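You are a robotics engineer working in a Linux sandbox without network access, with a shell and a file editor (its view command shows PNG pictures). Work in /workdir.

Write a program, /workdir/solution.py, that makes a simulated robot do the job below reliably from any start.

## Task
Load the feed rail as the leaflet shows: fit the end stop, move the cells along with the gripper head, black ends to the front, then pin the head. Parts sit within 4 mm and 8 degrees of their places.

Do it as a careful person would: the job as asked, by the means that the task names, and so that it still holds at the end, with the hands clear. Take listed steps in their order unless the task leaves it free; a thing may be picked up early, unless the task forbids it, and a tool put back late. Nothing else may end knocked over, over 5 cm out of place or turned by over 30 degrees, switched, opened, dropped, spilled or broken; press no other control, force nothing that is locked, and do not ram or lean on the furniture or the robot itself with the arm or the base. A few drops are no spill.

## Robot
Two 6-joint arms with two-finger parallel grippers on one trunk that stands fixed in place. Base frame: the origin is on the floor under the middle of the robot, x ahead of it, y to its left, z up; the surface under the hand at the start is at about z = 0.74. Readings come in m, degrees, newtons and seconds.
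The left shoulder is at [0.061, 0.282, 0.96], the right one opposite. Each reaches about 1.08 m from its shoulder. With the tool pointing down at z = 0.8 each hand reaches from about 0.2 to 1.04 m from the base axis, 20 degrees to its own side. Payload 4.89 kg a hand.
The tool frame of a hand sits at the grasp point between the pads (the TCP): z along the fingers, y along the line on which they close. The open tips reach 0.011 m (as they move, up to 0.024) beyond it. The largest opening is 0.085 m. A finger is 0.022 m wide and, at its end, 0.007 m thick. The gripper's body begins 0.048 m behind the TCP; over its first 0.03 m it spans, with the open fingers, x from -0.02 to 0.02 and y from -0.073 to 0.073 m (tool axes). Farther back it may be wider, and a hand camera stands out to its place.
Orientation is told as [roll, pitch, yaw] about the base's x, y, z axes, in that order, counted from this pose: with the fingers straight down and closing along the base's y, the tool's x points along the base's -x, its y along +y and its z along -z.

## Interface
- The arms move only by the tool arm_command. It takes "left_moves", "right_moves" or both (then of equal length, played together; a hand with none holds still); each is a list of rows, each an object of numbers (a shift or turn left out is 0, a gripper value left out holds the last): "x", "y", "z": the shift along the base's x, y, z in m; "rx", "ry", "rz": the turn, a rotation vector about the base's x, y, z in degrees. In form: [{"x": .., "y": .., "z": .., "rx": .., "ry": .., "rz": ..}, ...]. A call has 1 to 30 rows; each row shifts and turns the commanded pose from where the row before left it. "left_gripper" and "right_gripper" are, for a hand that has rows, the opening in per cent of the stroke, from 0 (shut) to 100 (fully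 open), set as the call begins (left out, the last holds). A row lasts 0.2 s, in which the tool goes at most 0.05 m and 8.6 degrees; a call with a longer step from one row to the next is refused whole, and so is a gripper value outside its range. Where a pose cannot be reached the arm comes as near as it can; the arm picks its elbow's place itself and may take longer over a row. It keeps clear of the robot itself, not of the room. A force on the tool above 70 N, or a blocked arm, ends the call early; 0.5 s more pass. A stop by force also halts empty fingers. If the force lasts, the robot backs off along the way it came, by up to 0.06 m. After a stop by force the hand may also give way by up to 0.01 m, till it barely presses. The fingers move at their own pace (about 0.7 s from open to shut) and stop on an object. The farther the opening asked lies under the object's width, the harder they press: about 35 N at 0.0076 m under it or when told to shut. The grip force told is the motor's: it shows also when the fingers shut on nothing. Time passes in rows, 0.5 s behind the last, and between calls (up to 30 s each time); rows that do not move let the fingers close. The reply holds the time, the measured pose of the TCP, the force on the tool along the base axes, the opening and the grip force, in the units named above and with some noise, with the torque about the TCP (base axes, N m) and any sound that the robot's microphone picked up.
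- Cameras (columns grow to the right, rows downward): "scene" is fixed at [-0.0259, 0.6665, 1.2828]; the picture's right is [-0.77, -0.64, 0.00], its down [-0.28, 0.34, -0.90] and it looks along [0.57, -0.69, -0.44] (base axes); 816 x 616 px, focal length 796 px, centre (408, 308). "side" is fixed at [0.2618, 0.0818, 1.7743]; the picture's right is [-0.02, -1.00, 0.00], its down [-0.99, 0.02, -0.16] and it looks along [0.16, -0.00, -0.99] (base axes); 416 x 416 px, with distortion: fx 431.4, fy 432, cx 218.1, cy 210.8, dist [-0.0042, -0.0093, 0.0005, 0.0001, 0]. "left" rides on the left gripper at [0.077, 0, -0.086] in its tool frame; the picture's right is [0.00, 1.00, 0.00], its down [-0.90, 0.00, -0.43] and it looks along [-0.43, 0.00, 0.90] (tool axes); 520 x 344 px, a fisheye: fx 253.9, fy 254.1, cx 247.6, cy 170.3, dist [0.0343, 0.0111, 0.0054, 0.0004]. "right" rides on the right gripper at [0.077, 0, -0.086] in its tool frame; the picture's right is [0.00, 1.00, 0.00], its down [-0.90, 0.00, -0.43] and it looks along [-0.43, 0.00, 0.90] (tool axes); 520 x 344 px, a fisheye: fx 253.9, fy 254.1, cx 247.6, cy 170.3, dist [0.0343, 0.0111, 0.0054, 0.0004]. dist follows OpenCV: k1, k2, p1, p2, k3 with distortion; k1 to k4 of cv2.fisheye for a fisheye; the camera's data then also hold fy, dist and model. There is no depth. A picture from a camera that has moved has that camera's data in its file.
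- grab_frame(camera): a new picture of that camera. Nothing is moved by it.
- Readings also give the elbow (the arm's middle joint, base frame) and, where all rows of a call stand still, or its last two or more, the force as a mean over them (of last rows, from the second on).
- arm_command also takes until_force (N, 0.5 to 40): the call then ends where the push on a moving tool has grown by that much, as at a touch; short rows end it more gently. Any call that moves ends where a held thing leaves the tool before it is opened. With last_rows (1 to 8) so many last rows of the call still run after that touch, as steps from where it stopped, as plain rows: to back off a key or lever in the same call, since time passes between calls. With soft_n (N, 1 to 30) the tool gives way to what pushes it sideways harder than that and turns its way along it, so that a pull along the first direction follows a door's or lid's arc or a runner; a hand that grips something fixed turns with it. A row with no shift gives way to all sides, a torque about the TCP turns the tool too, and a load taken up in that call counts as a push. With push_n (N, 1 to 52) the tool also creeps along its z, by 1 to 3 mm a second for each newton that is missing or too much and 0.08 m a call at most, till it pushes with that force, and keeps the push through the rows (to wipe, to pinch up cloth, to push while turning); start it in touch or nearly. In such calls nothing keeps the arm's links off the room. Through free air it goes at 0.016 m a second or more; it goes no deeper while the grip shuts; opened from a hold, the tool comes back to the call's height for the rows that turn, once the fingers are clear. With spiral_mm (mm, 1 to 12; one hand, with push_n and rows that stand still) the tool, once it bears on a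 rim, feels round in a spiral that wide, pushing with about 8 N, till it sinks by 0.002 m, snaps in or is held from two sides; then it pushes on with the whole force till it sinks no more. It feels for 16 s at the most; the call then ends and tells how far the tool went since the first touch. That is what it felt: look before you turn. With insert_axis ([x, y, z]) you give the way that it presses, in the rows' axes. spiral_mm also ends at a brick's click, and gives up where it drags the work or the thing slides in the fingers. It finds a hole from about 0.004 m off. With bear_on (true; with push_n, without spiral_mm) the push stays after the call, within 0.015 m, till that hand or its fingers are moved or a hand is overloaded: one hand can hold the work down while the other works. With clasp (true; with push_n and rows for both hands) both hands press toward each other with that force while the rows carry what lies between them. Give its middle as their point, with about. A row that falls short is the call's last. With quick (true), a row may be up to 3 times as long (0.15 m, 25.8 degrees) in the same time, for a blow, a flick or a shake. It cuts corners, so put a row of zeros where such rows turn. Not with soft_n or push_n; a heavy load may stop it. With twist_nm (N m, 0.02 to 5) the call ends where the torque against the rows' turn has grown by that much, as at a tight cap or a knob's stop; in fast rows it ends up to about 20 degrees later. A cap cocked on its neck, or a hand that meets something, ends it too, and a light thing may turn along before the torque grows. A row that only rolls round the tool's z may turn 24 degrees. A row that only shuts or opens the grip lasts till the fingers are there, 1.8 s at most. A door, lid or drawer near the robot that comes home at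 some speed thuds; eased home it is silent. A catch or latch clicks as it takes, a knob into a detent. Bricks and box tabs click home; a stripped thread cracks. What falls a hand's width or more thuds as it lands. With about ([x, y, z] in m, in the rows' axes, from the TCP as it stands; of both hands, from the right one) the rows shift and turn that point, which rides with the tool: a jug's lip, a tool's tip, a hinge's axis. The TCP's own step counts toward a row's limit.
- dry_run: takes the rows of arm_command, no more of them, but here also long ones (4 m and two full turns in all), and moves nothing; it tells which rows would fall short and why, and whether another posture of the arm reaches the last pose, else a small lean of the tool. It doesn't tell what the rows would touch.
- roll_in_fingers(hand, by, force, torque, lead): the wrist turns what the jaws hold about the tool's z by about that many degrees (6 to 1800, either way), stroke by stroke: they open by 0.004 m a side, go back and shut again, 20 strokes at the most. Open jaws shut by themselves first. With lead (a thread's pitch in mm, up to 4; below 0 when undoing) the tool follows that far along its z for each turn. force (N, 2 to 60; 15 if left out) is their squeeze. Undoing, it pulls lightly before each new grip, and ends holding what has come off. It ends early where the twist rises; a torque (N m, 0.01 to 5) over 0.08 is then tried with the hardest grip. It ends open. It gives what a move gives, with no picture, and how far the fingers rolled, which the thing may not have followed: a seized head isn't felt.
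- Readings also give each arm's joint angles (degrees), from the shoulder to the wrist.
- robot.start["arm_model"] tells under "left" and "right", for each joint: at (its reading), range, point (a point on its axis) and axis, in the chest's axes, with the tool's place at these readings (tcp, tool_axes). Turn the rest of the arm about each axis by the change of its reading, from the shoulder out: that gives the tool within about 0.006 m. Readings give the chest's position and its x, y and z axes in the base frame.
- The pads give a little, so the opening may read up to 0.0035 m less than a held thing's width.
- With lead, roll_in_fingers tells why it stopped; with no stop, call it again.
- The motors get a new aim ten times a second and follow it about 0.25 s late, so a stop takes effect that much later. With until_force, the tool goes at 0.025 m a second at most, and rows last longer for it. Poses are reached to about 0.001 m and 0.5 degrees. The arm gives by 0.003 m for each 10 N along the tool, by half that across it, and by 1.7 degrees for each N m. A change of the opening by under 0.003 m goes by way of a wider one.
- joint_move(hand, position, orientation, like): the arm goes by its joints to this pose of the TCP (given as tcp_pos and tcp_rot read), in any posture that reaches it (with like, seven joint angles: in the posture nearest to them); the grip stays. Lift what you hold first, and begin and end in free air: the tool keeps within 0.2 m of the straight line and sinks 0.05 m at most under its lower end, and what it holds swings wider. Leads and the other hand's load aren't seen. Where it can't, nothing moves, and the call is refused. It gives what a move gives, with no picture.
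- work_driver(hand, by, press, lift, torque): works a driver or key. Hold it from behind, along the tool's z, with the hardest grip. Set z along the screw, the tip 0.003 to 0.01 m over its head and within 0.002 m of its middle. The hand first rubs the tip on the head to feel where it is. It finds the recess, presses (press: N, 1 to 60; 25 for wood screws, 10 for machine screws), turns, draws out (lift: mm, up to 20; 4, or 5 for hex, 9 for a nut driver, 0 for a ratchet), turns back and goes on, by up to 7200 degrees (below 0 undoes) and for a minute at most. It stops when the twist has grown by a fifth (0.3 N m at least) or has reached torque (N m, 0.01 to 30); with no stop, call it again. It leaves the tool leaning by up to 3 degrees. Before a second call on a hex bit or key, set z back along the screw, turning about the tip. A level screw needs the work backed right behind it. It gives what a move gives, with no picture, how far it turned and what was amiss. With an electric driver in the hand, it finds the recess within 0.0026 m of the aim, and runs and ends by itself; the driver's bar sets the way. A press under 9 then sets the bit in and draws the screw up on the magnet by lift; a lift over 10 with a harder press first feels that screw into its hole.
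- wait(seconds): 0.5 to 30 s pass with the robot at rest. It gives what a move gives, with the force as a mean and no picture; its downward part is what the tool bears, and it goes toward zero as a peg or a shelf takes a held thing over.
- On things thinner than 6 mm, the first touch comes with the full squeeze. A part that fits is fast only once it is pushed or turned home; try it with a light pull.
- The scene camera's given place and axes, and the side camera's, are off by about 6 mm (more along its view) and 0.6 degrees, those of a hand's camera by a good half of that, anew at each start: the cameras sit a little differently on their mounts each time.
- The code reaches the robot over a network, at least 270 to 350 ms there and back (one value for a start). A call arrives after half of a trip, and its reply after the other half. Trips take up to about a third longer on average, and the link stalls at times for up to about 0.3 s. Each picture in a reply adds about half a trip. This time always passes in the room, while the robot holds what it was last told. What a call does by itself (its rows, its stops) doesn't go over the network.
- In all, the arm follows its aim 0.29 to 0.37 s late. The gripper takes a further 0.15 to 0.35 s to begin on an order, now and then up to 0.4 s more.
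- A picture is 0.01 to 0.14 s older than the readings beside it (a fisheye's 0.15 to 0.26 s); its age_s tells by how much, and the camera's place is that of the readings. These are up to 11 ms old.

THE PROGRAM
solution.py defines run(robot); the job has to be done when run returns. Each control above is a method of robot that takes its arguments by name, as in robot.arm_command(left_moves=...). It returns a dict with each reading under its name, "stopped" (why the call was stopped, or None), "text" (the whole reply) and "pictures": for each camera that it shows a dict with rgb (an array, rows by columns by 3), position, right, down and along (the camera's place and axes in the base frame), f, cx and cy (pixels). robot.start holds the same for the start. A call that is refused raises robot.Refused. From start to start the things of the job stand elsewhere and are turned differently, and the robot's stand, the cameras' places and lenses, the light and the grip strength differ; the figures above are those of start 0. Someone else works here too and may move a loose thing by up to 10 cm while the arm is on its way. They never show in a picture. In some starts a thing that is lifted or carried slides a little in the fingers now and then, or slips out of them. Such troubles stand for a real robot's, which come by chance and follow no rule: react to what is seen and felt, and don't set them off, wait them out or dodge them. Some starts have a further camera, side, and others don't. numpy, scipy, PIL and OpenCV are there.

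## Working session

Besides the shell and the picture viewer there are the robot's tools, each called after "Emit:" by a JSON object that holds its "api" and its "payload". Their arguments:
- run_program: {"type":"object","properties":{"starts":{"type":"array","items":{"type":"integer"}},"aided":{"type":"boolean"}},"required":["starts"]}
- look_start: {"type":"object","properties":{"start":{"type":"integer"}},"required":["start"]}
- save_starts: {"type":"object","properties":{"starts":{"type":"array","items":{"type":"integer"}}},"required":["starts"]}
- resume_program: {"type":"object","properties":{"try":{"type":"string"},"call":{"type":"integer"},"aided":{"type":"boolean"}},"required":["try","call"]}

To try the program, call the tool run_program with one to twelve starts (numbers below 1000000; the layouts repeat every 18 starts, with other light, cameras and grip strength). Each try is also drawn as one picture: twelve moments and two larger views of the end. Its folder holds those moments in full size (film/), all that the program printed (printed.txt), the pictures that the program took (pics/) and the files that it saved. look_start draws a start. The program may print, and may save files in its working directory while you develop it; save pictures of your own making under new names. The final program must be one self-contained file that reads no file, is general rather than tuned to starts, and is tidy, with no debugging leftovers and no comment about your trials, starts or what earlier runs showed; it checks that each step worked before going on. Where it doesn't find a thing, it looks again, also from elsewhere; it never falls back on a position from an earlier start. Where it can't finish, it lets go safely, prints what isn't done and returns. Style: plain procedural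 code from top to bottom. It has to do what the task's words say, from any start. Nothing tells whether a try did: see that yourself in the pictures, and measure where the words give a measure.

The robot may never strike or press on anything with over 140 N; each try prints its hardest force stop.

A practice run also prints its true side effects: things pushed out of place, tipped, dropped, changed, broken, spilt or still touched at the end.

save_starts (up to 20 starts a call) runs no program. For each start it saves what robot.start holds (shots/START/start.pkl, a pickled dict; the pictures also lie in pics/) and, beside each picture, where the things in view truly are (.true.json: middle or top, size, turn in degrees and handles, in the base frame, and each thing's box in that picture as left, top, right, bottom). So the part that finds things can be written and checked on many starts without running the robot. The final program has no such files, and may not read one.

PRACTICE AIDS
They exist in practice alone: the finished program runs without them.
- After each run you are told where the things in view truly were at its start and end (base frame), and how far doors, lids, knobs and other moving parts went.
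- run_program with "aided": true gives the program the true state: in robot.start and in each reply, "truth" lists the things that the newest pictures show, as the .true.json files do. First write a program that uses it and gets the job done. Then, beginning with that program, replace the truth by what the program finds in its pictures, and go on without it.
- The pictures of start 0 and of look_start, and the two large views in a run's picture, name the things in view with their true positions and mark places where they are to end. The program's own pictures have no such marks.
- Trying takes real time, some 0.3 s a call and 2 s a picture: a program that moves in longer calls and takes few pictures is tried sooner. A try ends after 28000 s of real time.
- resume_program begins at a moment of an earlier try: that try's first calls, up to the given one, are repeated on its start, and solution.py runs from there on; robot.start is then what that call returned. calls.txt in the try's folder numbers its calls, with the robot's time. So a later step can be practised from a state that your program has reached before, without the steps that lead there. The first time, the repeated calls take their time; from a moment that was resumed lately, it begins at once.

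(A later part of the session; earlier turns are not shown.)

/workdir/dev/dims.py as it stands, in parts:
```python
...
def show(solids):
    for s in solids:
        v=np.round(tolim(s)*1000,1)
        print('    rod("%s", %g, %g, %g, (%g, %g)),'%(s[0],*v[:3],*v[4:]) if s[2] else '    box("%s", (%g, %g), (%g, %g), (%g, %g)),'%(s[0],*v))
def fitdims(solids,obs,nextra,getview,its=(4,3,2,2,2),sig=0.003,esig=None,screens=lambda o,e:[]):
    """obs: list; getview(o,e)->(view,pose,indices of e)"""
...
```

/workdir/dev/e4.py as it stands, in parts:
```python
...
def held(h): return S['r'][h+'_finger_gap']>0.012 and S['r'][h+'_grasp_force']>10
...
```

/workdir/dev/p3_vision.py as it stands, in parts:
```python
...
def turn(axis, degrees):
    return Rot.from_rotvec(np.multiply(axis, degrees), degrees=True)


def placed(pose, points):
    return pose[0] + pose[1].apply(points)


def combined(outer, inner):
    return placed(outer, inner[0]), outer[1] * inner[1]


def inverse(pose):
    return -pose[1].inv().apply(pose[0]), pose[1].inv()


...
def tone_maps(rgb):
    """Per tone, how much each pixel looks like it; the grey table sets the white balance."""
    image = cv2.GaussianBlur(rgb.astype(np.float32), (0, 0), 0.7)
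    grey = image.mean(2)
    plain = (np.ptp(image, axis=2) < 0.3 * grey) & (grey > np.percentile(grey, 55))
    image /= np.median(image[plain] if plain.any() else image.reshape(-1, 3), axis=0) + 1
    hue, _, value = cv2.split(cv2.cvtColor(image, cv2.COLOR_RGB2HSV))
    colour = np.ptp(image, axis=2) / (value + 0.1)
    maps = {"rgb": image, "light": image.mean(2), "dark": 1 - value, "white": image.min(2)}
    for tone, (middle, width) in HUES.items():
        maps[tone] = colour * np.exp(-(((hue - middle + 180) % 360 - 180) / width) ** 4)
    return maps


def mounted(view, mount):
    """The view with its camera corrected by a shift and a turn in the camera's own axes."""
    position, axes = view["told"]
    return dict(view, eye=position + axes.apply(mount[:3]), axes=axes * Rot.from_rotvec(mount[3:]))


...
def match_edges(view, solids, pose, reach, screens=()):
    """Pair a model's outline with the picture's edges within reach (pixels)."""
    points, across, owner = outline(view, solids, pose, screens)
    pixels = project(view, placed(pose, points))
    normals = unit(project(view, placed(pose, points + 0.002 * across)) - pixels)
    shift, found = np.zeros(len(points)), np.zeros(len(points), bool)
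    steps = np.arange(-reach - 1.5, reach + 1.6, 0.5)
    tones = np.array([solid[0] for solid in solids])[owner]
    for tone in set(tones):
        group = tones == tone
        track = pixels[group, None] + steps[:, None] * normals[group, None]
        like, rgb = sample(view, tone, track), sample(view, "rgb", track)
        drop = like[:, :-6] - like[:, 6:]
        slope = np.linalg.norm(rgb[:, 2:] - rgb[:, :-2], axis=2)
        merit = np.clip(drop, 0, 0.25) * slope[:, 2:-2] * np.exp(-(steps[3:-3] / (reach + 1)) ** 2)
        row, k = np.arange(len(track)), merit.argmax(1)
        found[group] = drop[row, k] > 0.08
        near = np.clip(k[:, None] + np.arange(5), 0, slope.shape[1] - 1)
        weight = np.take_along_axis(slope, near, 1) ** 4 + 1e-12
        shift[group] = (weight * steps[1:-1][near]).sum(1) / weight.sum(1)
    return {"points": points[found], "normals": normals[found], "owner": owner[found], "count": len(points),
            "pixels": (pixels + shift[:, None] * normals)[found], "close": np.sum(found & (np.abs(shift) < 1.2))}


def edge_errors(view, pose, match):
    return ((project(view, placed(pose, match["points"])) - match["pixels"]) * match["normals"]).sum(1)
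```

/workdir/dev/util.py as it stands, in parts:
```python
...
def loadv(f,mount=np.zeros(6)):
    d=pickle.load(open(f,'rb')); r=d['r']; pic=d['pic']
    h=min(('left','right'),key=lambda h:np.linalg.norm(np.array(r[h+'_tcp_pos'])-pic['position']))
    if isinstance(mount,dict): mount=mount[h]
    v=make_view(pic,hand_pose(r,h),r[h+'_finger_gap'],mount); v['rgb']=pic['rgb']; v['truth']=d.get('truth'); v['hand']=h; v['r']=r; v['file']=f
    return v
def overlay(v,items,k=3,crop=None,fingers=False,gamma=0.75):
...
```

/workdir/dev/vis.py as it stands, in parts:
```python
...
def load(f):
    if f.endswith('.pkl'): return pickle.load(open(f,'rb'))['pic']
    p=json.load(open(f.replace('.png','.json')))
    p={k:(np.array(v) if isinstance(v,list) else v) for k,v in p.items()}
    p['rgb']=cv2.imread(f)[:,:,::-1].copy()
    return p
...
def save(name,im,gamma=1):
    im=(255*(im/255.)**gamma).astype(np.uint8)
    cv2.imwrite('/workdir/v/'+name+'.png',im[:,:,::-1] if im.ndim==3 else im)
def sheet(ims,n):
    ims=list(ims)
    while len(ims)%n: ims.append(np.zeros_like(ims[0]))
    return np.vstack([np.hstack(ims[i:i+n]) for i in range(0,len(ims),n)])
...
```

View /workdir/v/a.png

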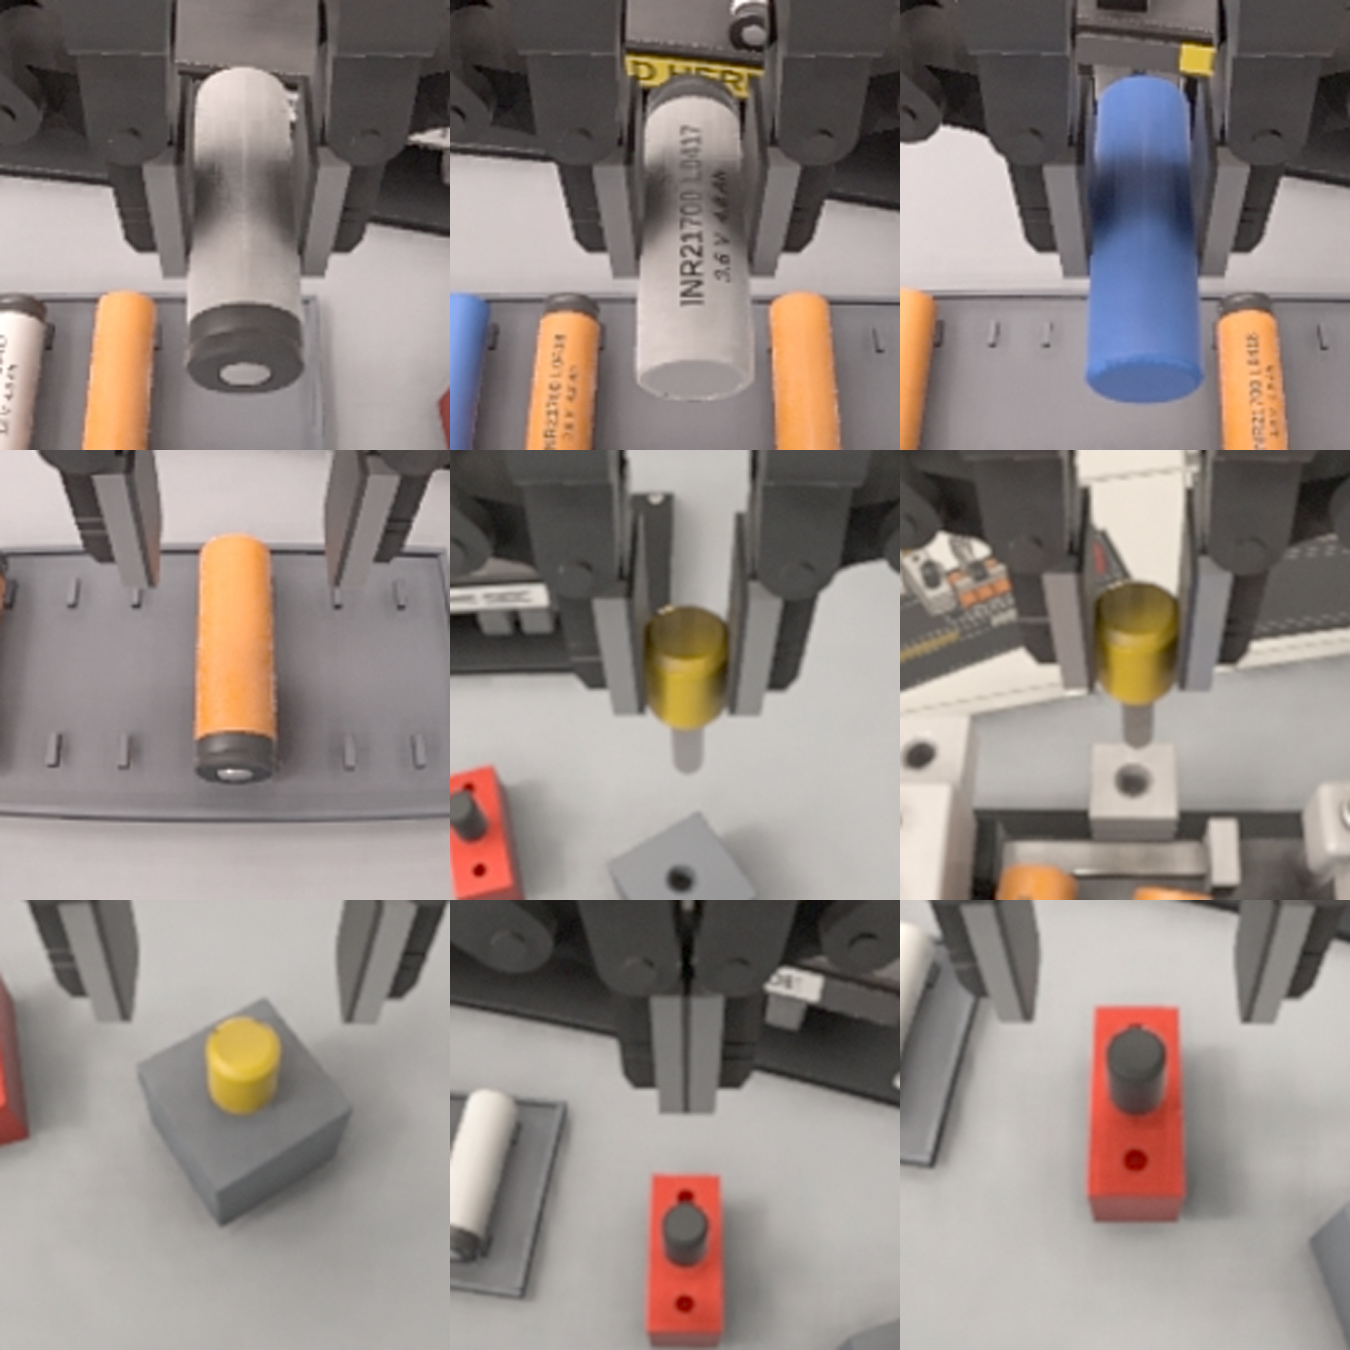

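```bash
cd /workdir/dev; export OMP_NUM_THREADS=1; cat > p2_models.py <<'E'
RAIL = [
    box("dark", (-55, 96), (-205, 225), (5.4, 5.8)),
    box("dark", (-41.4, 66.3), (-180, 210), (41.7, 55.1)),
    box("dark", (-41.6, -36.6), (-179.5, 210), (55.1, 61)),
    box("dark", (36.6, 41.6), (-179, 210), (55.1, 67.7)),
    box("light", (66.5, 90.5), (22.3, 47.7), (8, 75)),
    rod("dark", 78, 35, 5.3, (74.9, 75.1)),
    box("light", (52, 62), (15, 163), (62.2, 62.4)),
    box("light", (46, 66), (4.3, 12.2), (73.5, 73.7)),
    *[rod("light", x, y, 4.6, (9.7, 9.9)) for x in (-45, 86) for y in (-193, 213)],
    box("skip", (-7, 7), (-128, 10), (80, 90)),
    *[box("skip", (-11, 11), (y - 11, y + 11), (88, 105)) for y in (-21, -97)],
    *[box("skip", (11, 44), (y - 6, y + 6), (92, 103)) for y in (-21, -97)],
    *[box("skip", (44, 65), (y - 11, y + 11), (55, 114)) for y in (-21, -97)],
]
HEAD = [
    box("light", (-21.7, 63), (168.3, 199.7), (78, 104.3)),
    box("light", (63, 90.6), (171, 197.5), (80, 92)),
    rod("dark", 0, 184, 10.7, (106, 135.2)),
    rod("dark", 78, 184, 4.7, (91.9, 92.1)),
    *[rod("dark", x, 184, 1.7, (108, 108.2)) for x in (32, 52)],
    box("dark", (-27, 27), (160, 182.5), (58, 78)),
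    box("skip", (45, 69), (166, 202), (58, 78)),
]
PLUS_END = [rod("dark", 0, 0, 10.6, (27, 35)), rod("light", 0, 0, 4, (35, 35.2))]
MODELS = {
    "end stop": [box("red", (-30, 30), (-13, 13), (-26, 0)), rod("dark", 0, 0, 8, (0, 26)),
                 *[rod("dark", x, 0, 3, (-0.1, 0.1)) for x in (-20, 20)]],
    "white cell": [rod("white", 0, 0, 10.6, (-35, 27)), *PLUS_END],
    "orange cell": [rod("orange", 0, 0, 10.6, (-35, 27)), *PLUS_END],
    "divider": [rod("blue", 0, 0, 10.6, (-35, 35))],
    "lock pin": [rod("yellow", 0, 0, 9, (8, 26.5)), rod("steel", 0, 0, 3.5, (-26.5, 8))],
}


E
python - <<'E'
s=open('p3_vision.py').read()
s=s.replace('''    maps = {"rgb": image, "light": image.mean(2), "dark": 1 - value, "white": image.min(2)}
''','''    maps = {"rgb": image, "light": image.mean(2), "steel": image.mean(2), "dark": 1 - value, "white": image.min(2)}
''')
s=s.replace('''        drop = like[:, :-6] - like[:, 6:]
''','''        drop = like[:, :-6] - like[:, 6:]
        if tone == "steel":
            drop = np.abs(drop)
''')
open('p3_vision.py','w').write(s)
E
python - <<'E'
import pickle
d=pickle.load(open('../runs/005_start1/022_c0_down.pkl','rb'))
for t in d['truth']: print(t)
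d=pickle.load(open('../runs/005_start1/066_pin_up.pkl','rb'))
for t in d['truth']: print(t)
print(d['r']['text'])
print({k:v for k,v in d['pic'].items() if k!='rgb'})
E
```

```text
{'name': 'trial cell', 'centre': [0.425, 0.141, 0.756], 'size': [0.021, 0.021, 0.07], 'yaw': -97.0, 'tilt': 90, 'foot_top_z': [0.745, 0.766]}
{'name': 'trial cell', 'centre': [0.41, 0.015, 0.756], 'size': [0.021, 0.021, 0.07], 'yaw': -97.0, 'tilt': 90, 'foot_top_z': [0.745, 0.766]}
{'name': 'trial cell', 'centre': [0.582, 0.085, 0.807], 'size': [0.021, 0.021, 0.07], 'yaw': -90.0, 'tilt': 91, 'foot_top_z': [0.795, 0.819]}
{'name': 'round lot divider', 'centre': [0.42, 0.099, 0.756], 'size': [0.021, 0.021, 0.07], 'yaw': -97.0, 'tilt': 90, 'foot_top_z': [0.745, 0.766]}
{'name': 'trial cell', 'centre': [0.43, 0.182, 0.756], 'size': [0.021, 0.021, 0.07], 'yaw': -97.0, 'tilt': 90, 'foot_top_z': [0.745, 0.766]}
{'name': 'trial cell', 'centre': [0.415, 0.057, 0.756], 'size': [0.021, 0.021, 0.07], 'yaw': -97.0, 'tilt': 90, 'foot_top_z': [0.745, 0.766]}
{'name': 'trial cell', 'centre': [0.406, -0.026, 0.756], 'size': [0.021, 0.021, 0.07], 'yaw': -97.0, 'tilt': 90, 'foot_top_z': [0.745, 0.766]}
{'name': 'end stop', 'centre': [0.582, -0.153, 0.822], 'size': [0.026, 0.06, 0.052], 'yaw': -90.0, 'tilt': 0, 'foot_top_z': [0.796, 0.848]}
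{'name': 'lock pin', 'centre': [0.441, -0.207, 0.773], 'size': [0.018, 0.018, 0.053], 'yaw': -109.0, 'tilt': 0, 'foot_top_z': [0.747, 0.8]}
{'name': 'sliding gripper head', 'centre': [0.605, 0.182, 0.828], 'handles': [[0.582, 0.184, 0.862]], 'moves': 'slides', 'axis': [0.0, -1.0, 0.0], 'now': 0.0, 'shut_open': [0.0, 0.149]}
{'name': 'grooved cell tray', 'centre': [0.415, 0.057, 0.744], 'size': [0.31, 0.09, 0.009], 'yaw': -97.0, 'tilt': 0, 'foot_top_z': [0.74, 0.749]}
{'name': 'leaflet', 'centre': [0.861, 0.025, 0.873], 'size': [0.42, 0.193, 0.265], 'yaw': -94.0, 'tilt': 0, 'foot_top_z': [0.74, 1.005]}
{'name': 'pin block', 'centre': [0.441, -0.207, 0.759], 'size': [0.044, 0.044, 0.038], 'yaw': -109.0, 'tilt': 0, 'foot_top_z': [0.74, 0.778]}
{'name': 'trial cell', 'centre': [0.582, -0.085, 0.807], 'size': [0.021, 0.021, 0.07], 'yaw': 90.0, 'tilt': 90, 'foot_top_z': [0.796, 0.817]}
{'name': 'trial cell', 'centre': [0.581, -0.106, 0.807], 'size': [0.021, 0.021, 0.07], 'yaw': 90.0, 'tilt': 90, 'foot_top_z': [0.793, 0.82]}
{'name': 'trial cell', 'centre': [0.582, -0.128, 0.807], 'size': [0.021, 0.021, 0.07], 'yaw': -91.0, 'tilt': 90, 'foot_top_z': [0.792, 0.822]}
{'name': 'round lot divider', 'centre': [0.582, -0.064, 0.807], 'size': [0.021, 0.021, 0.07], 'yaw': 90.0, 'tilt': 90, 'foot_top_z': [0.795, 0.819]}
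{'name': 'trial cell', 'centre': [0.583, 0.0, 0.807], 'size': [0.021, 0.021, 0.07], 'yaw': -90.0, 'tilt': 90, 'foot_top_z': [0.792, 0.821]}
{'name': 'trial cell', 'centre': [0.582, -0.021, 0.807], 'size': [0.021, 0.021, 0.07], 'yaw': -90.0, 'tilt': 90, 'foot_top_z': [0.793, 0.82]}
{'name': 'trial cell', 'centre': [0.583, -0.042, 0.807], 'size': [0.021, 0.021, 0.07], 'yaw': 90.0, 'tilt': 90, 'foot_top_z': [0.795, 0.818]}
{'name': 'end stop', 'centre': [0.582, -0.153, 0.822], 'size': [0.026, 0.06, 0.052], 'yaw': -90.0, 'tilt': 0, 'foot_top_z': [0.796, 0.848]}
{'name': 'lock pin', 'centre': [0.441, -0.208, 0.871], 'size': [0.018, 0.018, 0.053], 'yaw': -109.0, 'tilt': 0, 'foot_top_z': [0.845, 0.898]}
{'name': 'pin block', 'centre': [0.441, -0.207, 0.759], 'size': [0.044, 0.044, 0.038], 'yaw': -109.0, 'tilt': 0, 'foot_top_z': [0.74, 0.778]}
{'name': 'sliding gripper head', 'centre': [0.605, 0.033, 0.828], 'handles': [[0.582, 0.035, 0.862]], 'moves': 'slides', 'axis': [0.0, -1.0, 0.0], 'now': 0.1492, 'shut_open': [0.0, 0.149]}
{'name': 'grooved cell tray', 'centre': [0.415, 0.057, 0.744], 'size': [0.31, 0.09, 0.009], 'yaw': -97.0, 'tilt': 0, 'foot_top_z': [0.74, 0.749]}
time: 485.1
left_tcp_pos: [0.4475, 0.4493, 1.0986]
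left_tcp_rot: [0.5, 0.2, -0.2]
left_wrist_force: [-0.2, -0.2, -0.5]
left_wrist_torque: [0.0, 0.0, 0.0]
left_finger_gap: 0.085
left_grasp_force: 0.1
left_joint angles: [-24.2, -17.2, 0.0, 110.9, 93.8, 90.5, -24.4]
left_elbow: [-0.0545, 0.3615, 1.3666]
right_tcp_pos: [0.4404, -0.2077, 0.9064]
right_tcp_rot: [-0.2, 0.0, 0.0]
right_wrist_force: [0.6, 1.5, -0.3]
right_wrist_torque: [0.01, 0.02, 0.0]
right_finger_gap: 0.0182
right_grasp_force: 32.1
right_joint angles: [11.3, 0.3, 0.0, 126.8, 127.1, 90.2, 11.3]
right_elbow: [0.0648, -0.4133, 1.3833]
right joints allow a turn about the tool's z of: [160.0, -180.0]
chest position: [-0.0, -0.0001, 0.9598]
chest axes: [[1.0, 0.0, 0.0], [0.0, 1.0, 0.0], [0.0, 0.0, 1.0]]
{'position': array([ 0.3647, -0.2075,  0.9924]), 'right': array([ 8.0e-04,  1.0e+00, -2.6e-03]), 'down': array([9.029e-01, 4.000e-04, 4.299e-01]), 'along': array([ 0.4299, -0.0027, -0.9029]), 'f': 253.9, 'cx': 247.6, 'cy': 170.3, 'fy': 254.1, 'dist': array([0.0343, 0.0111, 0.0054, 0.0004]), 'model': 'fisheye', 'age_s': 0.233}
```

```bash
cd /workdir/dev; export OMP_NUM_THREADS=1; cat > p4_fit.py <<'E'


def nudged(pose, change):
    """The pose after a shift and a turn (radians) along its own axes."""
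    return combined(pose, (change[:3], Rot.from_rotvec(change[3:])))


def softened(errors, reach):
    """Edge errors scaled so that stray edges count for little."""
    return np.sign(errors) * np.sqrt(np.log1p((errors / (0.25 * reach)) ** 2))


def freedom(shifts, turns):
    """How far a fit may move a model: shifts in mm and turns in degrees."""
    return np.r_[np.ones(3) * shifts * MM, np.ones(3) * np.radians(turns)]


def fit_pose(views, solids, pose, free, reaches=(6, 4, 3, 2), screens=()):
    """Move a model onto the edges in the views; returns its pose and the share of its outline that fits."""
    x = np.zeros(6)
    for reach in reaches:
        matches = [match_edges(view, solids, nudged(pose, x * free), reach, screens) for view in views]

        def errors(x):
            moved = nudged(pose, x * free)
            return np.concatenate([x] + [softened(edge_errors(v, moved, m), reach) for v, m in zip(views, matches)])

        x = least_squares(errors, x, max_nfev=6).x
    return nudged(pose, x * free), sum(m["close"] for m in matches) / (sum(m["count"] for m in matches) + 5)


def fit_mount(views, solids, pose):
    """Fit the camera's seat on the hand together with the pose of a model that all views show."""
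    free = np.r_[freedom(4, 0.4), freedom(20, (0.05, 0.05, 5))]
    x = np.zeros(12)
    for reach in (10, 7, 4, 3, 2, 2):
        change = x * free
        matches = [match_edges(mounted(v, change[:6]), solids, nudged(pose, change[6:]), reach) for v in views]

        def errors(x):
            mount, moved = (x * free)[:6], nudged(pose, (x * free)[6:])
            return np.concatenate([x] + [softened(edge_errors(mounted(v, mount), moved, m), reach)
                                         for v, m in zip(views, matches)])

        x = least_squares(errors, x, max_nfev=6).x
    share = sum(m["close"] for m in matches) / (sum(m["count"] for m in matches) + 5)
    return (x * free)[:6], nudged(pose, (x * free)[6:]), share
E
cat > dims3.py <<'E'
from dims import *
M=pickle.load(open('mounts2.pkl','rb')); K=pickle.load(open('kin.pkl','rb'))
def tpose(t,kind,rev=False):
    c=np.array(t['centre'])
    if kind=='end stop': return c,turn(Z,t['yaw']+90)
    if kind=='lock pin': return c,Rot.identity()
    return c,turn(Z,t['yaw']+90+180*rev)*turn(Y,-90)
def tray(s,f):
    d=pickle.load(open(f,'rb')); row=sorted([t for t in d['truth'] if t['name'][:3] in('tri','rou')],key=lambda t:t['centre'][1]); return row
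KINDS=['white cell','orange cell','white cell','orange cell','divider','white cell','orange cell']
if __name__=='__main__':
  allobs={k:[] for k in MODELS}
  for s in (1,2,7,16):
    d=f'../runs/005_start{s}/'
    row=tray(s,d+'001_survey.pkl')
    for f in sorted(glob.glob(d+'*_hi.pkl')+glob.glob(d+'*_lo.pkl')+glob.glob(d+'*over_[lr].pkl')):
        v=loadv(f); v=mounted(v,M[s,v['hand']]); off=K[s,v['hand']]-[0,0,0.001]
        for t in v['truth']:
            c=np.array(t['centre'])
            if c[2]>0.78 or np.linalg.norm(c-v['eye'])>0.33: continue
            if t['name'] in('end stop','lock pin') and t['tilt']==0: k=t['name']; p=tpose(t,k)
            elif t['name'][:3] in('tri','rou'):
                i=int(np.argmin([np.linalg.norm(c-r['centre']) for r in row]))
                if np.linalg.norm(c-row[i]['centre'])>0.002: continue
                t=dict(t,yaw=(t['yaw']+180)%180-180); k=KINDS[i]; p=tpose(t,k,i in(2,3)); p[0][2]=0.7556
            else: continue
            allobs[k].append((v,(p[0]+off,p[1])))
  for k,obs in allobs.items():
    print(k,len(obs))
    cur,e=fitdims(MODELS[k],obs[:70],0,lambda o,e:(o[0],o[1],[]),its=(4,3,2,2),esig=np.zeros(0))
    show(cur)
E
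python dims3.py; python - <<'E'
import pickle
s=pickle.load(open('/workdir/shots/0/start.pkl','rb'))
print(s.keys()); print(s['arm_model'])
E
```

```text
end stop 10
4 1676 0.25772946882028547
3 1727 0.22734653619332976
2 1747 0.19525002148997253
2 1748 0.19987819094483478
[(0, 775, 0.19), (1, 423, 0.18), (2, 320, 0.28), (3, 230, 0.18)]
    box("red", (-29.7, 29.2), (-12.6, 12.7), (-24.9, 2.3)),
    rod("dark", -0.1, 0.1, 7.6, (3.9, 24.7)),
    rod("dark", -20.1, 0, 3.2, (2.4, 2.6)),
    rod("dark", 19.9, 0.1, 3, (2.6, 2.8)),
white cell 58
4 7249 0.38164288150181186
3 6271 0.3650687247803943
2 7016 0.35297511091955436
2 6185 0.34075657980304186
[(0, 4360, 0.32), (1, 1825, 0.39)]
    rod("white", 0.7, -0, 10.6, (-34.2, 26.2)),
    rod("dark", 0.8, -0, 10.1, (26.2, 34.5)),
    rod("light", 0, 0, 4, (35, 35.2)),
orange cell 156
4 8523 0.394333262214246
3 7386 0.4152144187690607
2 8310 0.3892997051621231
2 7310 0.38208234245826167
[(0, 5159, 0.38), (1, 2151, 0.39)]
    rod("orange", 0.9, 0, 10.6, (-33.7, 26.3)),
    rod("dark", 1, -0.1, 10.1, (26.3, 34.6)),
    rod("light", 0, 0, 4, (35, 35.2)),
divider 35
4 3050 0.42791540273861284
3 3006 0.42836748934679764
2 2991 0.3919088374451517
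2 2991 0.38322535096341426
[(0, 2991, 0.38)]
    rod("blue", 0.9, 0.6, 10.4, (-34, 34.2)),
lock pin 28
4 1265 0.35570294564419364
3 1223 0.3422916595915845
2 1204 0.29794625511722617
2 1208 0.2856215406827695
[(0, 984, 0.32), (1, 224, 0.19)]
    rod("yellow", 0.2, 0.1, 8.6, (6.3, 25.6)),
    rod("steel", 0.4, -0.6, 3.9, (-25.2, 8)),
dict_keys(['stopped', 'text', 'time', 'left_tcp_pos', 'left_tcp_rot', 'left_wrist_force', 'left_wrist_torque', 'left_finger_gap', 'left_grasp_force', 'left_joint angles', 'left_elbow', 'right_tcp_pos', 'right_tcp_rot', 'right_wrist_force', 'right_wrist_torque', 'right_finger_gap', 'right_grasp_force', 'right_joint angles', 'right_elbow', 'chest position', 'chest axes', 'pictures', 'arm_model'])
{'left': {'at': [-0.38, -3.79, 0.0, 103.21, 99.43, 90.0, -0.36], 'range': [[-170.0, 170.0], [-95.0, 112.0], [0.0, 0.0], [2.0, 164.0], [-66.0, 273.0], [-170.0, 170.0], [-175.0, 175.0]], 'point': [[0.06, 0.42, 0.0], [0.0609, 0.282, 0.0], [0.0609, 0.282, 0.0], [0.032, 0.4128, 0.4241], [0.4187, 0.4154, 0.3599], [0.4195, 0.2884, 0.3599], [0.5195, 0.289, 0.2599]], 'axis': [[0.0, 0.0, -1.0], [-0.0066, 1.0, 0.0], [0.0, 0.0, 0.0], [-0.0066, 1.0, 0.0], [0.0066, -1.0, 0.0], [1.0, 0.0066, 0.0], [0.0, 0.0, 1.0]], 'slides': [False, False, False, False, False, False, False], 'tcp': [0.5195, 0.289, 0.1178], 'tool_axes': [[-1.0, -0.0004, 0.0], [-0.0004, 1.0, 0.0], [0.0, 0.0, -1.0]]}, 'right': {'at': [16.5, 7.42, 0.0, 89.89, 97.37, 89.95, 16.5], 'range': [[-170.0, 170.0], [-95.0, 112.0], [0.0, 0.0], [2.0, 164.0], [-66.0, 273.0], [-170.0, 170.0], [-175.0, 175.0]], 'point': [[0.06, -0.42, 0.0], [0.0208, -0.2877, 0.0], [0.0208, -0.2877, 0.0], [0.1107, -0.3977, 0.4214], [0.4835, -0.2873, 0.3715], [0.4474, -0.1655, 0.3715], [0.5433, -0.137, 0.2716]], 'axis': [[0.0, 0.0, 1.0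], [-0.284, 0.9588, 0.0], [0.0, 0.0, 0.0], [-0.284, 0.9588, 0.0], [0.284, -0.9588, 0.0], [-0.9588, -0.284, -0.001], [0.0007, 0.0011, -1.0]], 'slides': [False, False, False, False, False, False, False], 'tcp': [0.5434, -0.1368, 0.1296], 'tool_axes': [[-1.0, 0.0, -0.0007], [0.0, 1.0, 0.0011], [0.0007, 0.0011, -1.0]]}}
```

```bash
cd /workdir/dev; export OMP_NUM_THREADS=1; python - <<'E'
s=open('p2_models.py').read()
i=s.index('PLUS_END')
s=s[:i]+'''PLUS_END = [rod("dark", 0, 0, 10.3, (26.2, 34.5)), rod("light", 0, 0, 4, (34.8, 35))]
MODELS = {
    "end stop": [box("red", (-29.6, 29.6), (-12.7, 12.7), (-25.7, 1.8)), rod("dark", 0, 0, 7.7, (1.8, 24.3)),
                 *[rod("dark", x, 0, 3.1, (1.8, 2)) for x in (-20, 20)]],
    "white cell": [rod("white", 0, 0, 10.5, (-34.2, 26.2)), *PLUS_END],
    "orange cell": [rod("orange", 0, 0, 10.5, (-34.2, 26.2)), *PLUS_END],
    "divider": [rod("blue", 0, 0, 10.5, (-34.3, 34.3))],
    "lock pin": [rod("yellow", 0, 0, 8.7, (6, 25.3)), rod("steel", 0, 0, 3.9, (-26, 6))],
}


'''
open('p2_models.py','w').write(s)
E
cat > t2.py <<'E'
from dims3 import *
import time
HX={0:(0.555,0.182),1:(0.605,0.182),2:(0.505,0.182),7:(0.605,0.182),16:(0.805,0.182)}
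ims=[]
for s in (1,2,7,16):
    d=f'../runs/005_start{s}/'; O=np.array([HX[s][0]-0.0228,HX[s][1]-0.182,0.74])
    cal={}
    for h in ('left','right'):
        t0=time.time()
        vs=[loadv(f) for f in sorted(glob.glob(d+f'*cal_{h[0]}*.pkl')+glob.glob(d+f'*over_{h[0]}.pkl'))]
        m,p,sh=fit_mount(vs,RAIL+HEAD,(O+[0.003,-0.002,0],turn(Z,0.5))); cal[h]=m,p
        print(s,h,np.round(m[:3]*1000,2),np.round(np.degrees(m[3:]),2),np.round((p[0]-O)*1000,2),np.round(p[1].as_rotvec(degrees=True),2),round(sh,2),round(time.time()-t0,1))
    for f in sorted(glob.glob(d+'*_over.pkl')+glob.glob(d+'*_down.pkl')):
        v=loadv(f,{h:cal[h][0] for h in cal}); hp=v['fingers'][1]; n=os.path.basename(f)[4:-4]
        if v['r'][v['hand']+'_finger_gap']<0.01: continue
        k='end stop' if 'stop' in n else 'lock pin' if 'pin' in n else KINDS[int(n[1])]
        if k=='end stop': held=(np.array([0,0,-0.028]),Rot.identity()); fr=freedom((3,.5,3),(1,5,3))
        elif k=='lock pin': held=(np.array([0,0,-0.0345]),Rot.identity()); fr=freedom((2,.5,2),(.5,2,0))
        else: held=(np.array([0,0,-0.016]),turn(Z,180*(n[1] in '23'))*turn(Y,-90)); fr=freedom((2,.5,3),(1,4,0))
        p,sh=fit_pose([v],MODELS[k],combined(hp,held),fr)
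        sl=[t for t in v['truth'] if 'head' in t['name']]; sl=sl[0]['now'] if sl else 0.149*(k=='lock pin')
        sol=RAIL+[(a,b-[0,sl,0],c) for a,b,c in HEAD]
        r0=cal[v['hand']][1]
        r,sh2=fit_pose([v],sol,r0,freedom(1,0),(3,2,2),[(MODELS[k],p)])
        t=min([t for t in v['truth'] if t['name'][:3] in('tri','rou','end','loc')],key=lambda t:np.linalg.norm(np.array(t['centre'])-p[0]))
        tt=np.array(t['centre'])-O
        ih=combined(inverse(hp),p)
        print('  %-10s'%n,'hand',np.round(ih[0]*1000,1),np.round((ih[1]*held[1].inv()).as_rotvec(degrees=True),1),'%.2f'%sh,'err0',np.round((placed(inverse(r0),p[0])-tt)*1000,1),'err',np.round((placed(inverse(r),p[0])-tt)*1000,1),'%.2f'%sh2,np.round(tt*1000,1),t['tilt'])
        if s==1 and 'over' in n: ims.append(overlay(v,[(MODELS[k],p,[]),(sol,r,[(MODELS[k],p)])],2,crop=500))
save('a',sheet(ims,3))
E
python t2.py
```

```text
1 left [-2.83 -0.29 -1.42] [0.09 0.15 0.06] [-0.87 -0.19 -0.3 ] [ 0.   -0.   -0.05] 0.89 3.0
1 right [-0.92 -2.3  -2.06] [-0.07 -0.11  0.12] [ 0.62  0.05 -0.73] [ 0.01 -0.01 -0.05] 0.93 3.6
  stop_over  hand [  0.2   0.4 -27.7] [-0.2  0.8 -0. ] 0.92 err0 [0.1 0.5 0.4] err [-0.1  0.2  0. ] 0.81 [   1.8 -152.   111. ] 1
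  stop_down  hand [ -0.1   0.6 -28.6] [-0.3  0.7  0.3] 0.91 err0 [0.7 0.2 0.8] err [0.6 0.  0.9] 0.86 [  -1.2 -153.    82. ] 0
  c0_over    hand [ -3.    0.2 -14.8] [ 0.  -0.4  0. ] 0.80 err0 [-0.3  0.   0.9] err [-0.2 -0.4  0.8] 0.87 [ -0.2  83.  100. ] 91
  c0_down    hand [ -2.9   0.3 -14.5] [ 0.  -0.3  0.1] 0.82 err0 [0.2 0.8 1. ] err [0.2 0.4 0.6] 0.83 [-0.2 85.  67. ] 91
  c2_over    hand [  0.1   0.2 -13.9] [ 0.   0.6 -0.1] 0.83 err0 [2.5 0.2 2. ] err [2.3 0.5 1.7] 0.87 [-2.2 85.  98. ] 89
  c2_down    hand [  0.3   0.4 -13.6] [ 0.   0.8 -0.3] 0.79 err0 [ 1.4 -0.3  2.4] err [1.3 0.2 1.9] 0.85 [ 2.8 85.  79. ] 90
  c5_over    hand [ -3.1  -0.4 -16. ] [0.  0.5 0.1] 0.80 err0 [ 0.6  0.3 -0.1] err [ 0.2  0.6 -0.2] 0.87 [-1.2 84.  96. ] 90
  c5_down    hand [ -3.5   0.1 -15.3] [-0.   0.1  0. ] 0.89 err0 [0.7 0.2 0.3] err [ 0.5 -0.1  0.1] 0.84 [ 0.8 86.  67. ] 90
  c4_over    hand [ -0.6  -0.1 -12. ] [-0.   2.4 -0.3] 0.89 err0 [-0.9  0.2  1. ] err [-0.9 -0.1  0.6] 0.86 [  0.8  83.  101. ] 89
  c4_down    hand [ -0.4   0.  -12.4] [0.  1.3 0. ] 0.92 err0 [-0.1  0.5  1.3] err [-0.   0.4  1. ] 0.80 [-0.2 85.  67. ] 89
  c1_over    hand [  0.6  -0.1 -14.9] [-0.   0.7 -0.3] 0.86 err0 [ 0.3 -0.2  0.5] err [ 0.2 -0.3  0.3] 0.86 [ 0.8 86.  99. ] 90
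  c1_down    hand [  0.4  -0.1 -14.3] [-0.   0.4  0.2] 0.85 err0 [-0.3 -0.1  0.5] err [-0.2 -0.3  0.3] 0.83 [ 0.8 85.  67. ] 90
  c3_over    hand [  0.4   0.2 -13.2] [ 0.   1.6 -0.2] 0.86 err0 [ 1.7 -0.1  2.5] err [1.5 0.3 2.4] 0.85 [-2.2 85.  98. ] 90
  c3_down    hand [  1.1   0.1 -12.5] [ 0.   4.  -0.1] 0.74 err0 [1.9 0.2 2. ] err [1.8 0.3 1.7] 0.82 [-1.2 86.  68. ] 92
  c6_over    hand [ -1.4  -0.  -17. ] [-0.   0.3 -0.5] 0.91 err0 [ 0.6  0.2 -0.2] err [ 0.7 -0.2 -0.2] 0.85 [ 0.8 85.  98. ] 90
  c6_down    hand [ -1.2  -0.  -16.4] [-0.   0.3 -0. ] 0.85 err0 [-0.2  0.1  0.1] err [-0.2 -0.1 -0.2] 0.83 [ 1.8 84.  79. ] 90
  pin_over   hand [  2.2   0.7 -36.3] [-0.3 -1.1  0. ] 0.89 err0 [ 0.6  0.2 -0.8] err [ 0.6 -0.4 -0.9] 0.86 [ 77.8  35.  130. ] 0
  pin_down   hand [  2.3   0.5 -35.9] [ 0.1 -1.6 -0. ] 0.81 err0 [ 0.2  0.7 -0.9] err [ 0.   0.4 -1. ] 0.83 [ 77.8  33.  119. ] 0
2 left [-1.23 -2.09  2.09] [-0.26 -0.18 -0.12] [-0.01 -0.65 -0.09] [-0.05 -0.03  0.14] 0.9 3.6
2 right [ 0.86 -3.66 -1.38] [-0.09 -0.05  0.  ] [-0.19  1.28 -0.71] [ 0.03 -0.03  0.03] 0.93 3.5
  stop_over  hand [ -7.1   0.9 -25. ] [-1.  -3.7  7.2] 0.20 err0 [ 5.2 -0.4  2.2] err [ 5.3 -0.4  2.6] 0.70 [ -11.2 -153.   113. ] 53
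  stop_down  hand [  0.6   1.1 -36.7] [-1.9  8.1  7.9] 0.23 err0 [ 15.7  -6.1 -21.1] err [ 15.7  -6.1 -20.8] 0.83 [  -0.2 -157.   106. ] 96
  c0_over    hand [ -0.   -0.  -15.3] [0.  0.3 0.2] 0.76 err0 [-0.2  0.1  0.4] err [-0.1 -0.4  0.5] 0.88 [ 0.8 86.  99. ] 90
  c0_down    hand [ -0.4  -0.2 -14.9] [0.  0.5 0.2] 0.91 err0 [0.2 0.6 0.3] err [ 0.5  0.4 -0. ] 0.86 [-1.2 84.  67. ] 90
  c2_over    hand [ -1.5   0.7 -14. ] [0.  0.9 0.2] 0.89 err0 [ 2.  -0.4  2.3] err [ 2.2 -0.2  2.1] 0.86 [-0.2 86.  98. ] 90
  c2_down    hand [ -1.6   0.4 -14. ] [0.  0.9 0.2] 0.86 err0 [ 1.6 -0.4  1.4] err [ 1.6 -0.4  1.2] 0.87 [ 1.8 85.  79. ] 90
  c5_over    hand [  0.    0.  -15.1] [0.  0.  0.1] 0.75 err0 [-0.4  0.7  0.3] err [-0.4 -0.   0.4] 0.87 [  1.8  84.  100. ] 90
  c5_down    hand [  0.4  -0.1 -15.4] [0.  0.  0.2] 0.89 err0 [-0.2  0.6  0.1] err [-0.1  0.3 -0.2] 0.87 [ 0.8 85.  67. ] 90
  c4_over    hand [ -1.1   0.2 -15.4] [0.  2.  0.1] 0.94 err0 [-0.2  0.3  0.4] err [-0.2 -0.4  0.3] 0.86 [-0.2 86.  99. ] 90
  c4_down    hand [ -0.9   0.  -15.4] [0.  1.4 0.1] 0.89 err0 [0.4 0.1 0.7] err [ 0.5 -0.4  0.4] 0.85 [ 0.8 85.  67. ] 90
  c1_over    hand [ -0.4   0.1 -16.3] [0.  0.2 0.5] 0.90 err0 [-0.3  0.9 -0.1] err [-0.2  0.3 -0.1] 0.87 [ 0.8 85.  99. ] 90
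  c1_down    hand [ -0.6   0.  -15.5] [ 0.  -0.2  0.2] 0.87 err0 [-0.5  0.8  0.6] err [-0.3  0.1  0.3] 0.85 [ 0.8 85.  67. ] 90
  c3_over    hand [ -1.    0.4 -15.3] [0.  0.6 0. ] 0.89 err0 [1.1 0.1 1.3] err [1.2 0.1 1.2] 0.88 [ 0.8 85.  98. ] 90
  c3_down    hand [ -0.2   0.7 -15.7] [ 0.   0.9 -0.1] 0.77 err0 [-0.   0.4  0.8] err [0.2 0.4 0.6] 0.84 [ 0.8 85.  67. ] 90
  c6_over    hand [ -1.3  -0.  -15.9] [-0.   0.4  0.3] 0.88 err0 [0.3 0.1 0.2] err [ 0.5 -0.3 -0.2] 0.86 [-0.2 85.  98. ] 90
  c6_down    hand [ -1.   -0.2 -16.4] [0.  0.2 0.2] 0.86 err0 [-0.   0.3 -0.2] err [ 0.1 -0.1 -0.2] 0.81 [ 1.8 84.  79. ] 90
7 left [-1.46 -3.34  4.07] [ 0.25 -0.06  0.29] [-0.03 -0.3   0.31] [-0.02 -0.03  0.06] 0.93 4.0
7 right [-0.42  0.74 -4.12] [ 0.2  -0.33  0.32] [ 0.24  1.48 -0.33] [ 0.1  -0.09 -0.  ] 0.93 3.8
  stop_over  hand [ -3.6   0.7 -28. ] [-3.6  6.   3.8] 0.31 err0 [ 4.2 -0.7  0.8] err [ 4.6 -0.9  0.7] 0.92 [  -7.2 -153.   112. ] 34
  stop_down  hand [ -4.2   0.7 -28.4] [-2.8  7.   4.9] 0.36 err0 [ 4.3 -1.9  0.9] err [ 4.6 -1.7  0.9] 0.93 [  -1.2 -152.    97. ] 35
  c0_over    hand [ -1.1  -0.  -14.9] [-0.  -0.1 -0.3] 0.79 err0 [-0.6  0.5  1.2] err [-0.5  0.4  1. ] 0.88 [ 0.8 84.  98. ] 90
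  c0_down    hand [ -0.7   0.2 -15.6] [-0.   0.5 -0.2] 0.81 err0 [ 0.2 -0.   0.6] err [ 0.6 -0.1  0. ] 0.84 [-1.2 86.  67. ] 90
  c2_over    hand [  0.7   0.8 -14.1] [0.  0.1 0.1] 0.82 err0 [ 2.1 -0.7  0.8] err [ 1.7 -0.2  1. ] 0.83 [-4.2 88.  99. ] 90
  c2_down    hand [  0.5   0.5 -13.6] [0.  0.3 0.1] 0.86 err0 [ 1.7 -0.8  1. ] err [ 1.5 -0.4  0.9] 0.78 [ 1.8 85.  79. ] 90
  c5_over    hand [ -1.5   0.1 -14.5] [-0.   0.3 -0.3] 0.77 err0 [0.5 0.6 1. ] err [0.4 0.2 0.7] 0.89 [ -0.2  85.  101. ] 90
  c5_down    hand [ -1.4   0.  -14.8] [0.  0.5 0. ] 0.83 err0 [0.6 0.7 0.9] err [0.6 0.6 0.6] 0.83 [ 0.8 86.  78. ] 90
  c4_over    hand [ -1.   -0.  -15.8] [-0.   1.8 -0.2] 0.94 err0 [-0.4  0.3  1.1] err [-0.2  0.1  0.9] 0.88 [ 1.8 85.  98. ] 90
  c4_down    hand [ -0.5   0.1 -15.6] [ 0.   0.6 -0.1] 0.91 err0 [0.2 0.4 1.1] err [0.4 0.2 0.6] 0.86 [-1.2 84.  67. ] 90
  c1_over    hand [  2.    0.  -12.2] [-0.   0.9 -0.3] 0.91 err0 [-0.   0.7  1. ] err [0.1 0.6 0.7] 0.89 [  0.8  79.  103. ] 90
  c1_down    hand [  1.9   0.2 -12.1] [ 0.   0.9 -0.1] 0.85 err0 [-0.1  0.5  0.6] err [ 0.1  0.5 -0. ] 0.84 [-1.2 80.  88. ] 90
  c3_over    hand [ -1.5   0.3 -14.8] [ 0.   1.  -0.2] 0.90 err0 [ 1.5 -0.4  0.9] err [ 1.4 -0.2  1.1] 0.82 [-0.2 84.  99. ] 90
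  c3_down    hand [ -0.7   0.7 -15.5] [ 0.   1.2 -0.1] 0.71 err0 [ 0.9 -0.8  0.8] err [ 0.8 -0.2  0.7] 0.81 [-0.2 85.  67. ] 90
  c6_over    hand [ -0.5   0.  -14.1] [-0.   0.9  0.1] 0.89 err0 [-0.1  0.6  0.7] err [-0.1  0.4  0.4] 0.87 [ 0.8 84.  98. ] 90
  c6_down    hand [ -0.5   0.1 -13.8] [-0.   0.7  0. ] 0.83 err0 [0.4 0.5 0.6] err [0.6 0.4 0.2] 0.82 [ 0.8 85.  67. ] 90
  pin_over   hand [ -1.4   0.9 -36.2] [-1.5  1.  -0. ] 0.84 err0 [ 1.2  0.1 -1.2] err [ 0.9  0.  -1.2] 0.90 [ 76.8  34.  130. ] 2
  pin_down   hand [ -1.6   1.1 -36. ] [-1.3  0.5 -0. ] 0.80 err0 [ 1.1 -0.1 -1.9] err [ 1.3 -0.1 -2. ] 0.86 [ 77.8  35.  119. ] 2
16 left [-2.82 -0.99  0.74] [-0.28  0.26 -0.11] [-0.58 -0.14 -0.43] [ 0.06 -0.05  0.06] 0.91 3.9
16 right [-2.69 -0.39  1.81] [ 0.05 -0.03  0.18] [ 0.49 -0.16 -0.38] [0.09 0.02 0.03] 0.94 4.0
  stop_over  hand [  5.2  -0.3 -28.4] [-1.1  1.  -7.4] 0.88 err0 [0.  0.4 0.5] err [0.2 0.4 0.5] 0.83 [   1.8 -161.   111. ] 1
  stop_down  hand [  4.4   0.4 -27.6] [-0.6  2.  -5.2] 0.88 err0 [-0.1  0.5  1.3] err [0.1 0.5 0.9] 0.82 [  -1.2 -161.    96. ] 4
  c0_over    hand [  3.   -0.1 -24.9] [-0.   3.7 -0.8] 0.81 err0 [-0.   0.3  1.4] err [0.1 0.  1.2] 0.86 [ 2.8 85.  89. ] 85
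  c0_down    hand [  3.    0.2 -25.3] [-0.   1.8 -0.1] 0.79 err0 [-0.5  0.7  0.4] err [0.1 0.5 0.2] 0.83 [-0.2 86.  68. ] 88
  c2_over    hand [  0.3  -0.2 -14. ] [ 0.   0.9 -0. ] 0.84 err0 [2.5 0.2 2.4] err [2.3 0.1 2.3] 0.85 [-2.2 87.  99. ] 90
  c2_down    hand [  0.3   0.  -14.1] [ 0.   0.8 -0.2] 0.78 err0 [2.5 0.6 1.7] err [2.1 0.6 1.6] 0.84 [ 1.8 83.  79. ] 90
  c5_over    hand [ -1.7  -0.  -16.5] [ 0.  -0.3 -0. ] 0.84 err0 [-0.   0.3  0.5] err [-0.1  0.   0.2] 0.87 [-0.2 84.  98. ] 90
  c5_down    hand [ -1.8  -0.  -16.8] [-0.  -0.3  0.1] 0.89 err0 [ 0.2 -0.2  0.3] err [ 0.6 -0.4  0.1] 0.80 [ 0.8 87.  67. ] 90
  c4_over    hand [ -2.2   0.  -13.7] [0.  0.8 0.2] 0.91 err0 [-1.   0.3  1.5] err [-0.9  0.   1.1] 0.86 [  0.8  84.  101. ] 90
  c4_down    hand [ -2.1   0.1 -14.5] [ 0.  -0.2  0. ] 0.94 err0 [-0.4 -0.1  0.8] err [ 0.1 -0.4  0.5] 0.81 [-0.2 86.  67. ] 90
  c1_over    hand [ -2.1  -0.  -15.7] [-0.   0.2 -0.3] 0.89 err0 [-0.4 -0.2  0. ] err [-0.1 -0.4 -0.1] 0.86 [-1.2 82.  98. ] 90
  c1_down    hand [ -2.6   0.1 -15.5] [-0.   0.1 -0.3] 0.88 err0 [-0.8  0.4  0.5] err [-0.3  0.1  0.5] 0.80 [-0.2 83.  67. ] 90
  c3_over    hand [ -2.4   0.2 -12.7] [0.  1.7 0.1] 0.80 err0 [ 2.4 -0.1  2. ] err [2.2 0.1 1.9] 0.86 [ 1.8 85.  99. ] 90
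  c3_down    hand [ -3.2  -0.2 -11.3] [0.  3.6 0.5] 0.77 err0 [2.7 0.7 3.7] err [2.4 0.9 3.8] 0.84 [ 2.8 85.  86. ] 90
  c6_over    hand [ -1.8   0.1 -17.7] [0.  0.2 0.2] 0.84 err0 [-0.6  0.4  1. ] err [-0.3  0.1  1. ] 0.88 [ 0.8 84.  98. ] 90
  c6_down    hand [ -2.3   0.1 -17.8] [0.  0.6 0.1] 0.75 err0 [-0.8  0.9  0.1] err [-0.5  0.4  0.2] 0.82 [ 2.8 84.  84. ] 90
  pin_over   hand [  0.3   0.5 -34. ] [ 0.2 -5.8 -0. ] 0.19 err0 [6.5 6.8 9. ] err [6.4 6.9 8.8] 0.88 [ 74.8  31.  123. ] 17
  pin_down   hand [ -2.3   0.3 -34. ] [ 0.5 -1.5  0. ] 0.27 err0 [3.  6.1 8.5] err [2.8 5.9 8.5] 0.78 [ 78.8  36.  101. ] 17
```

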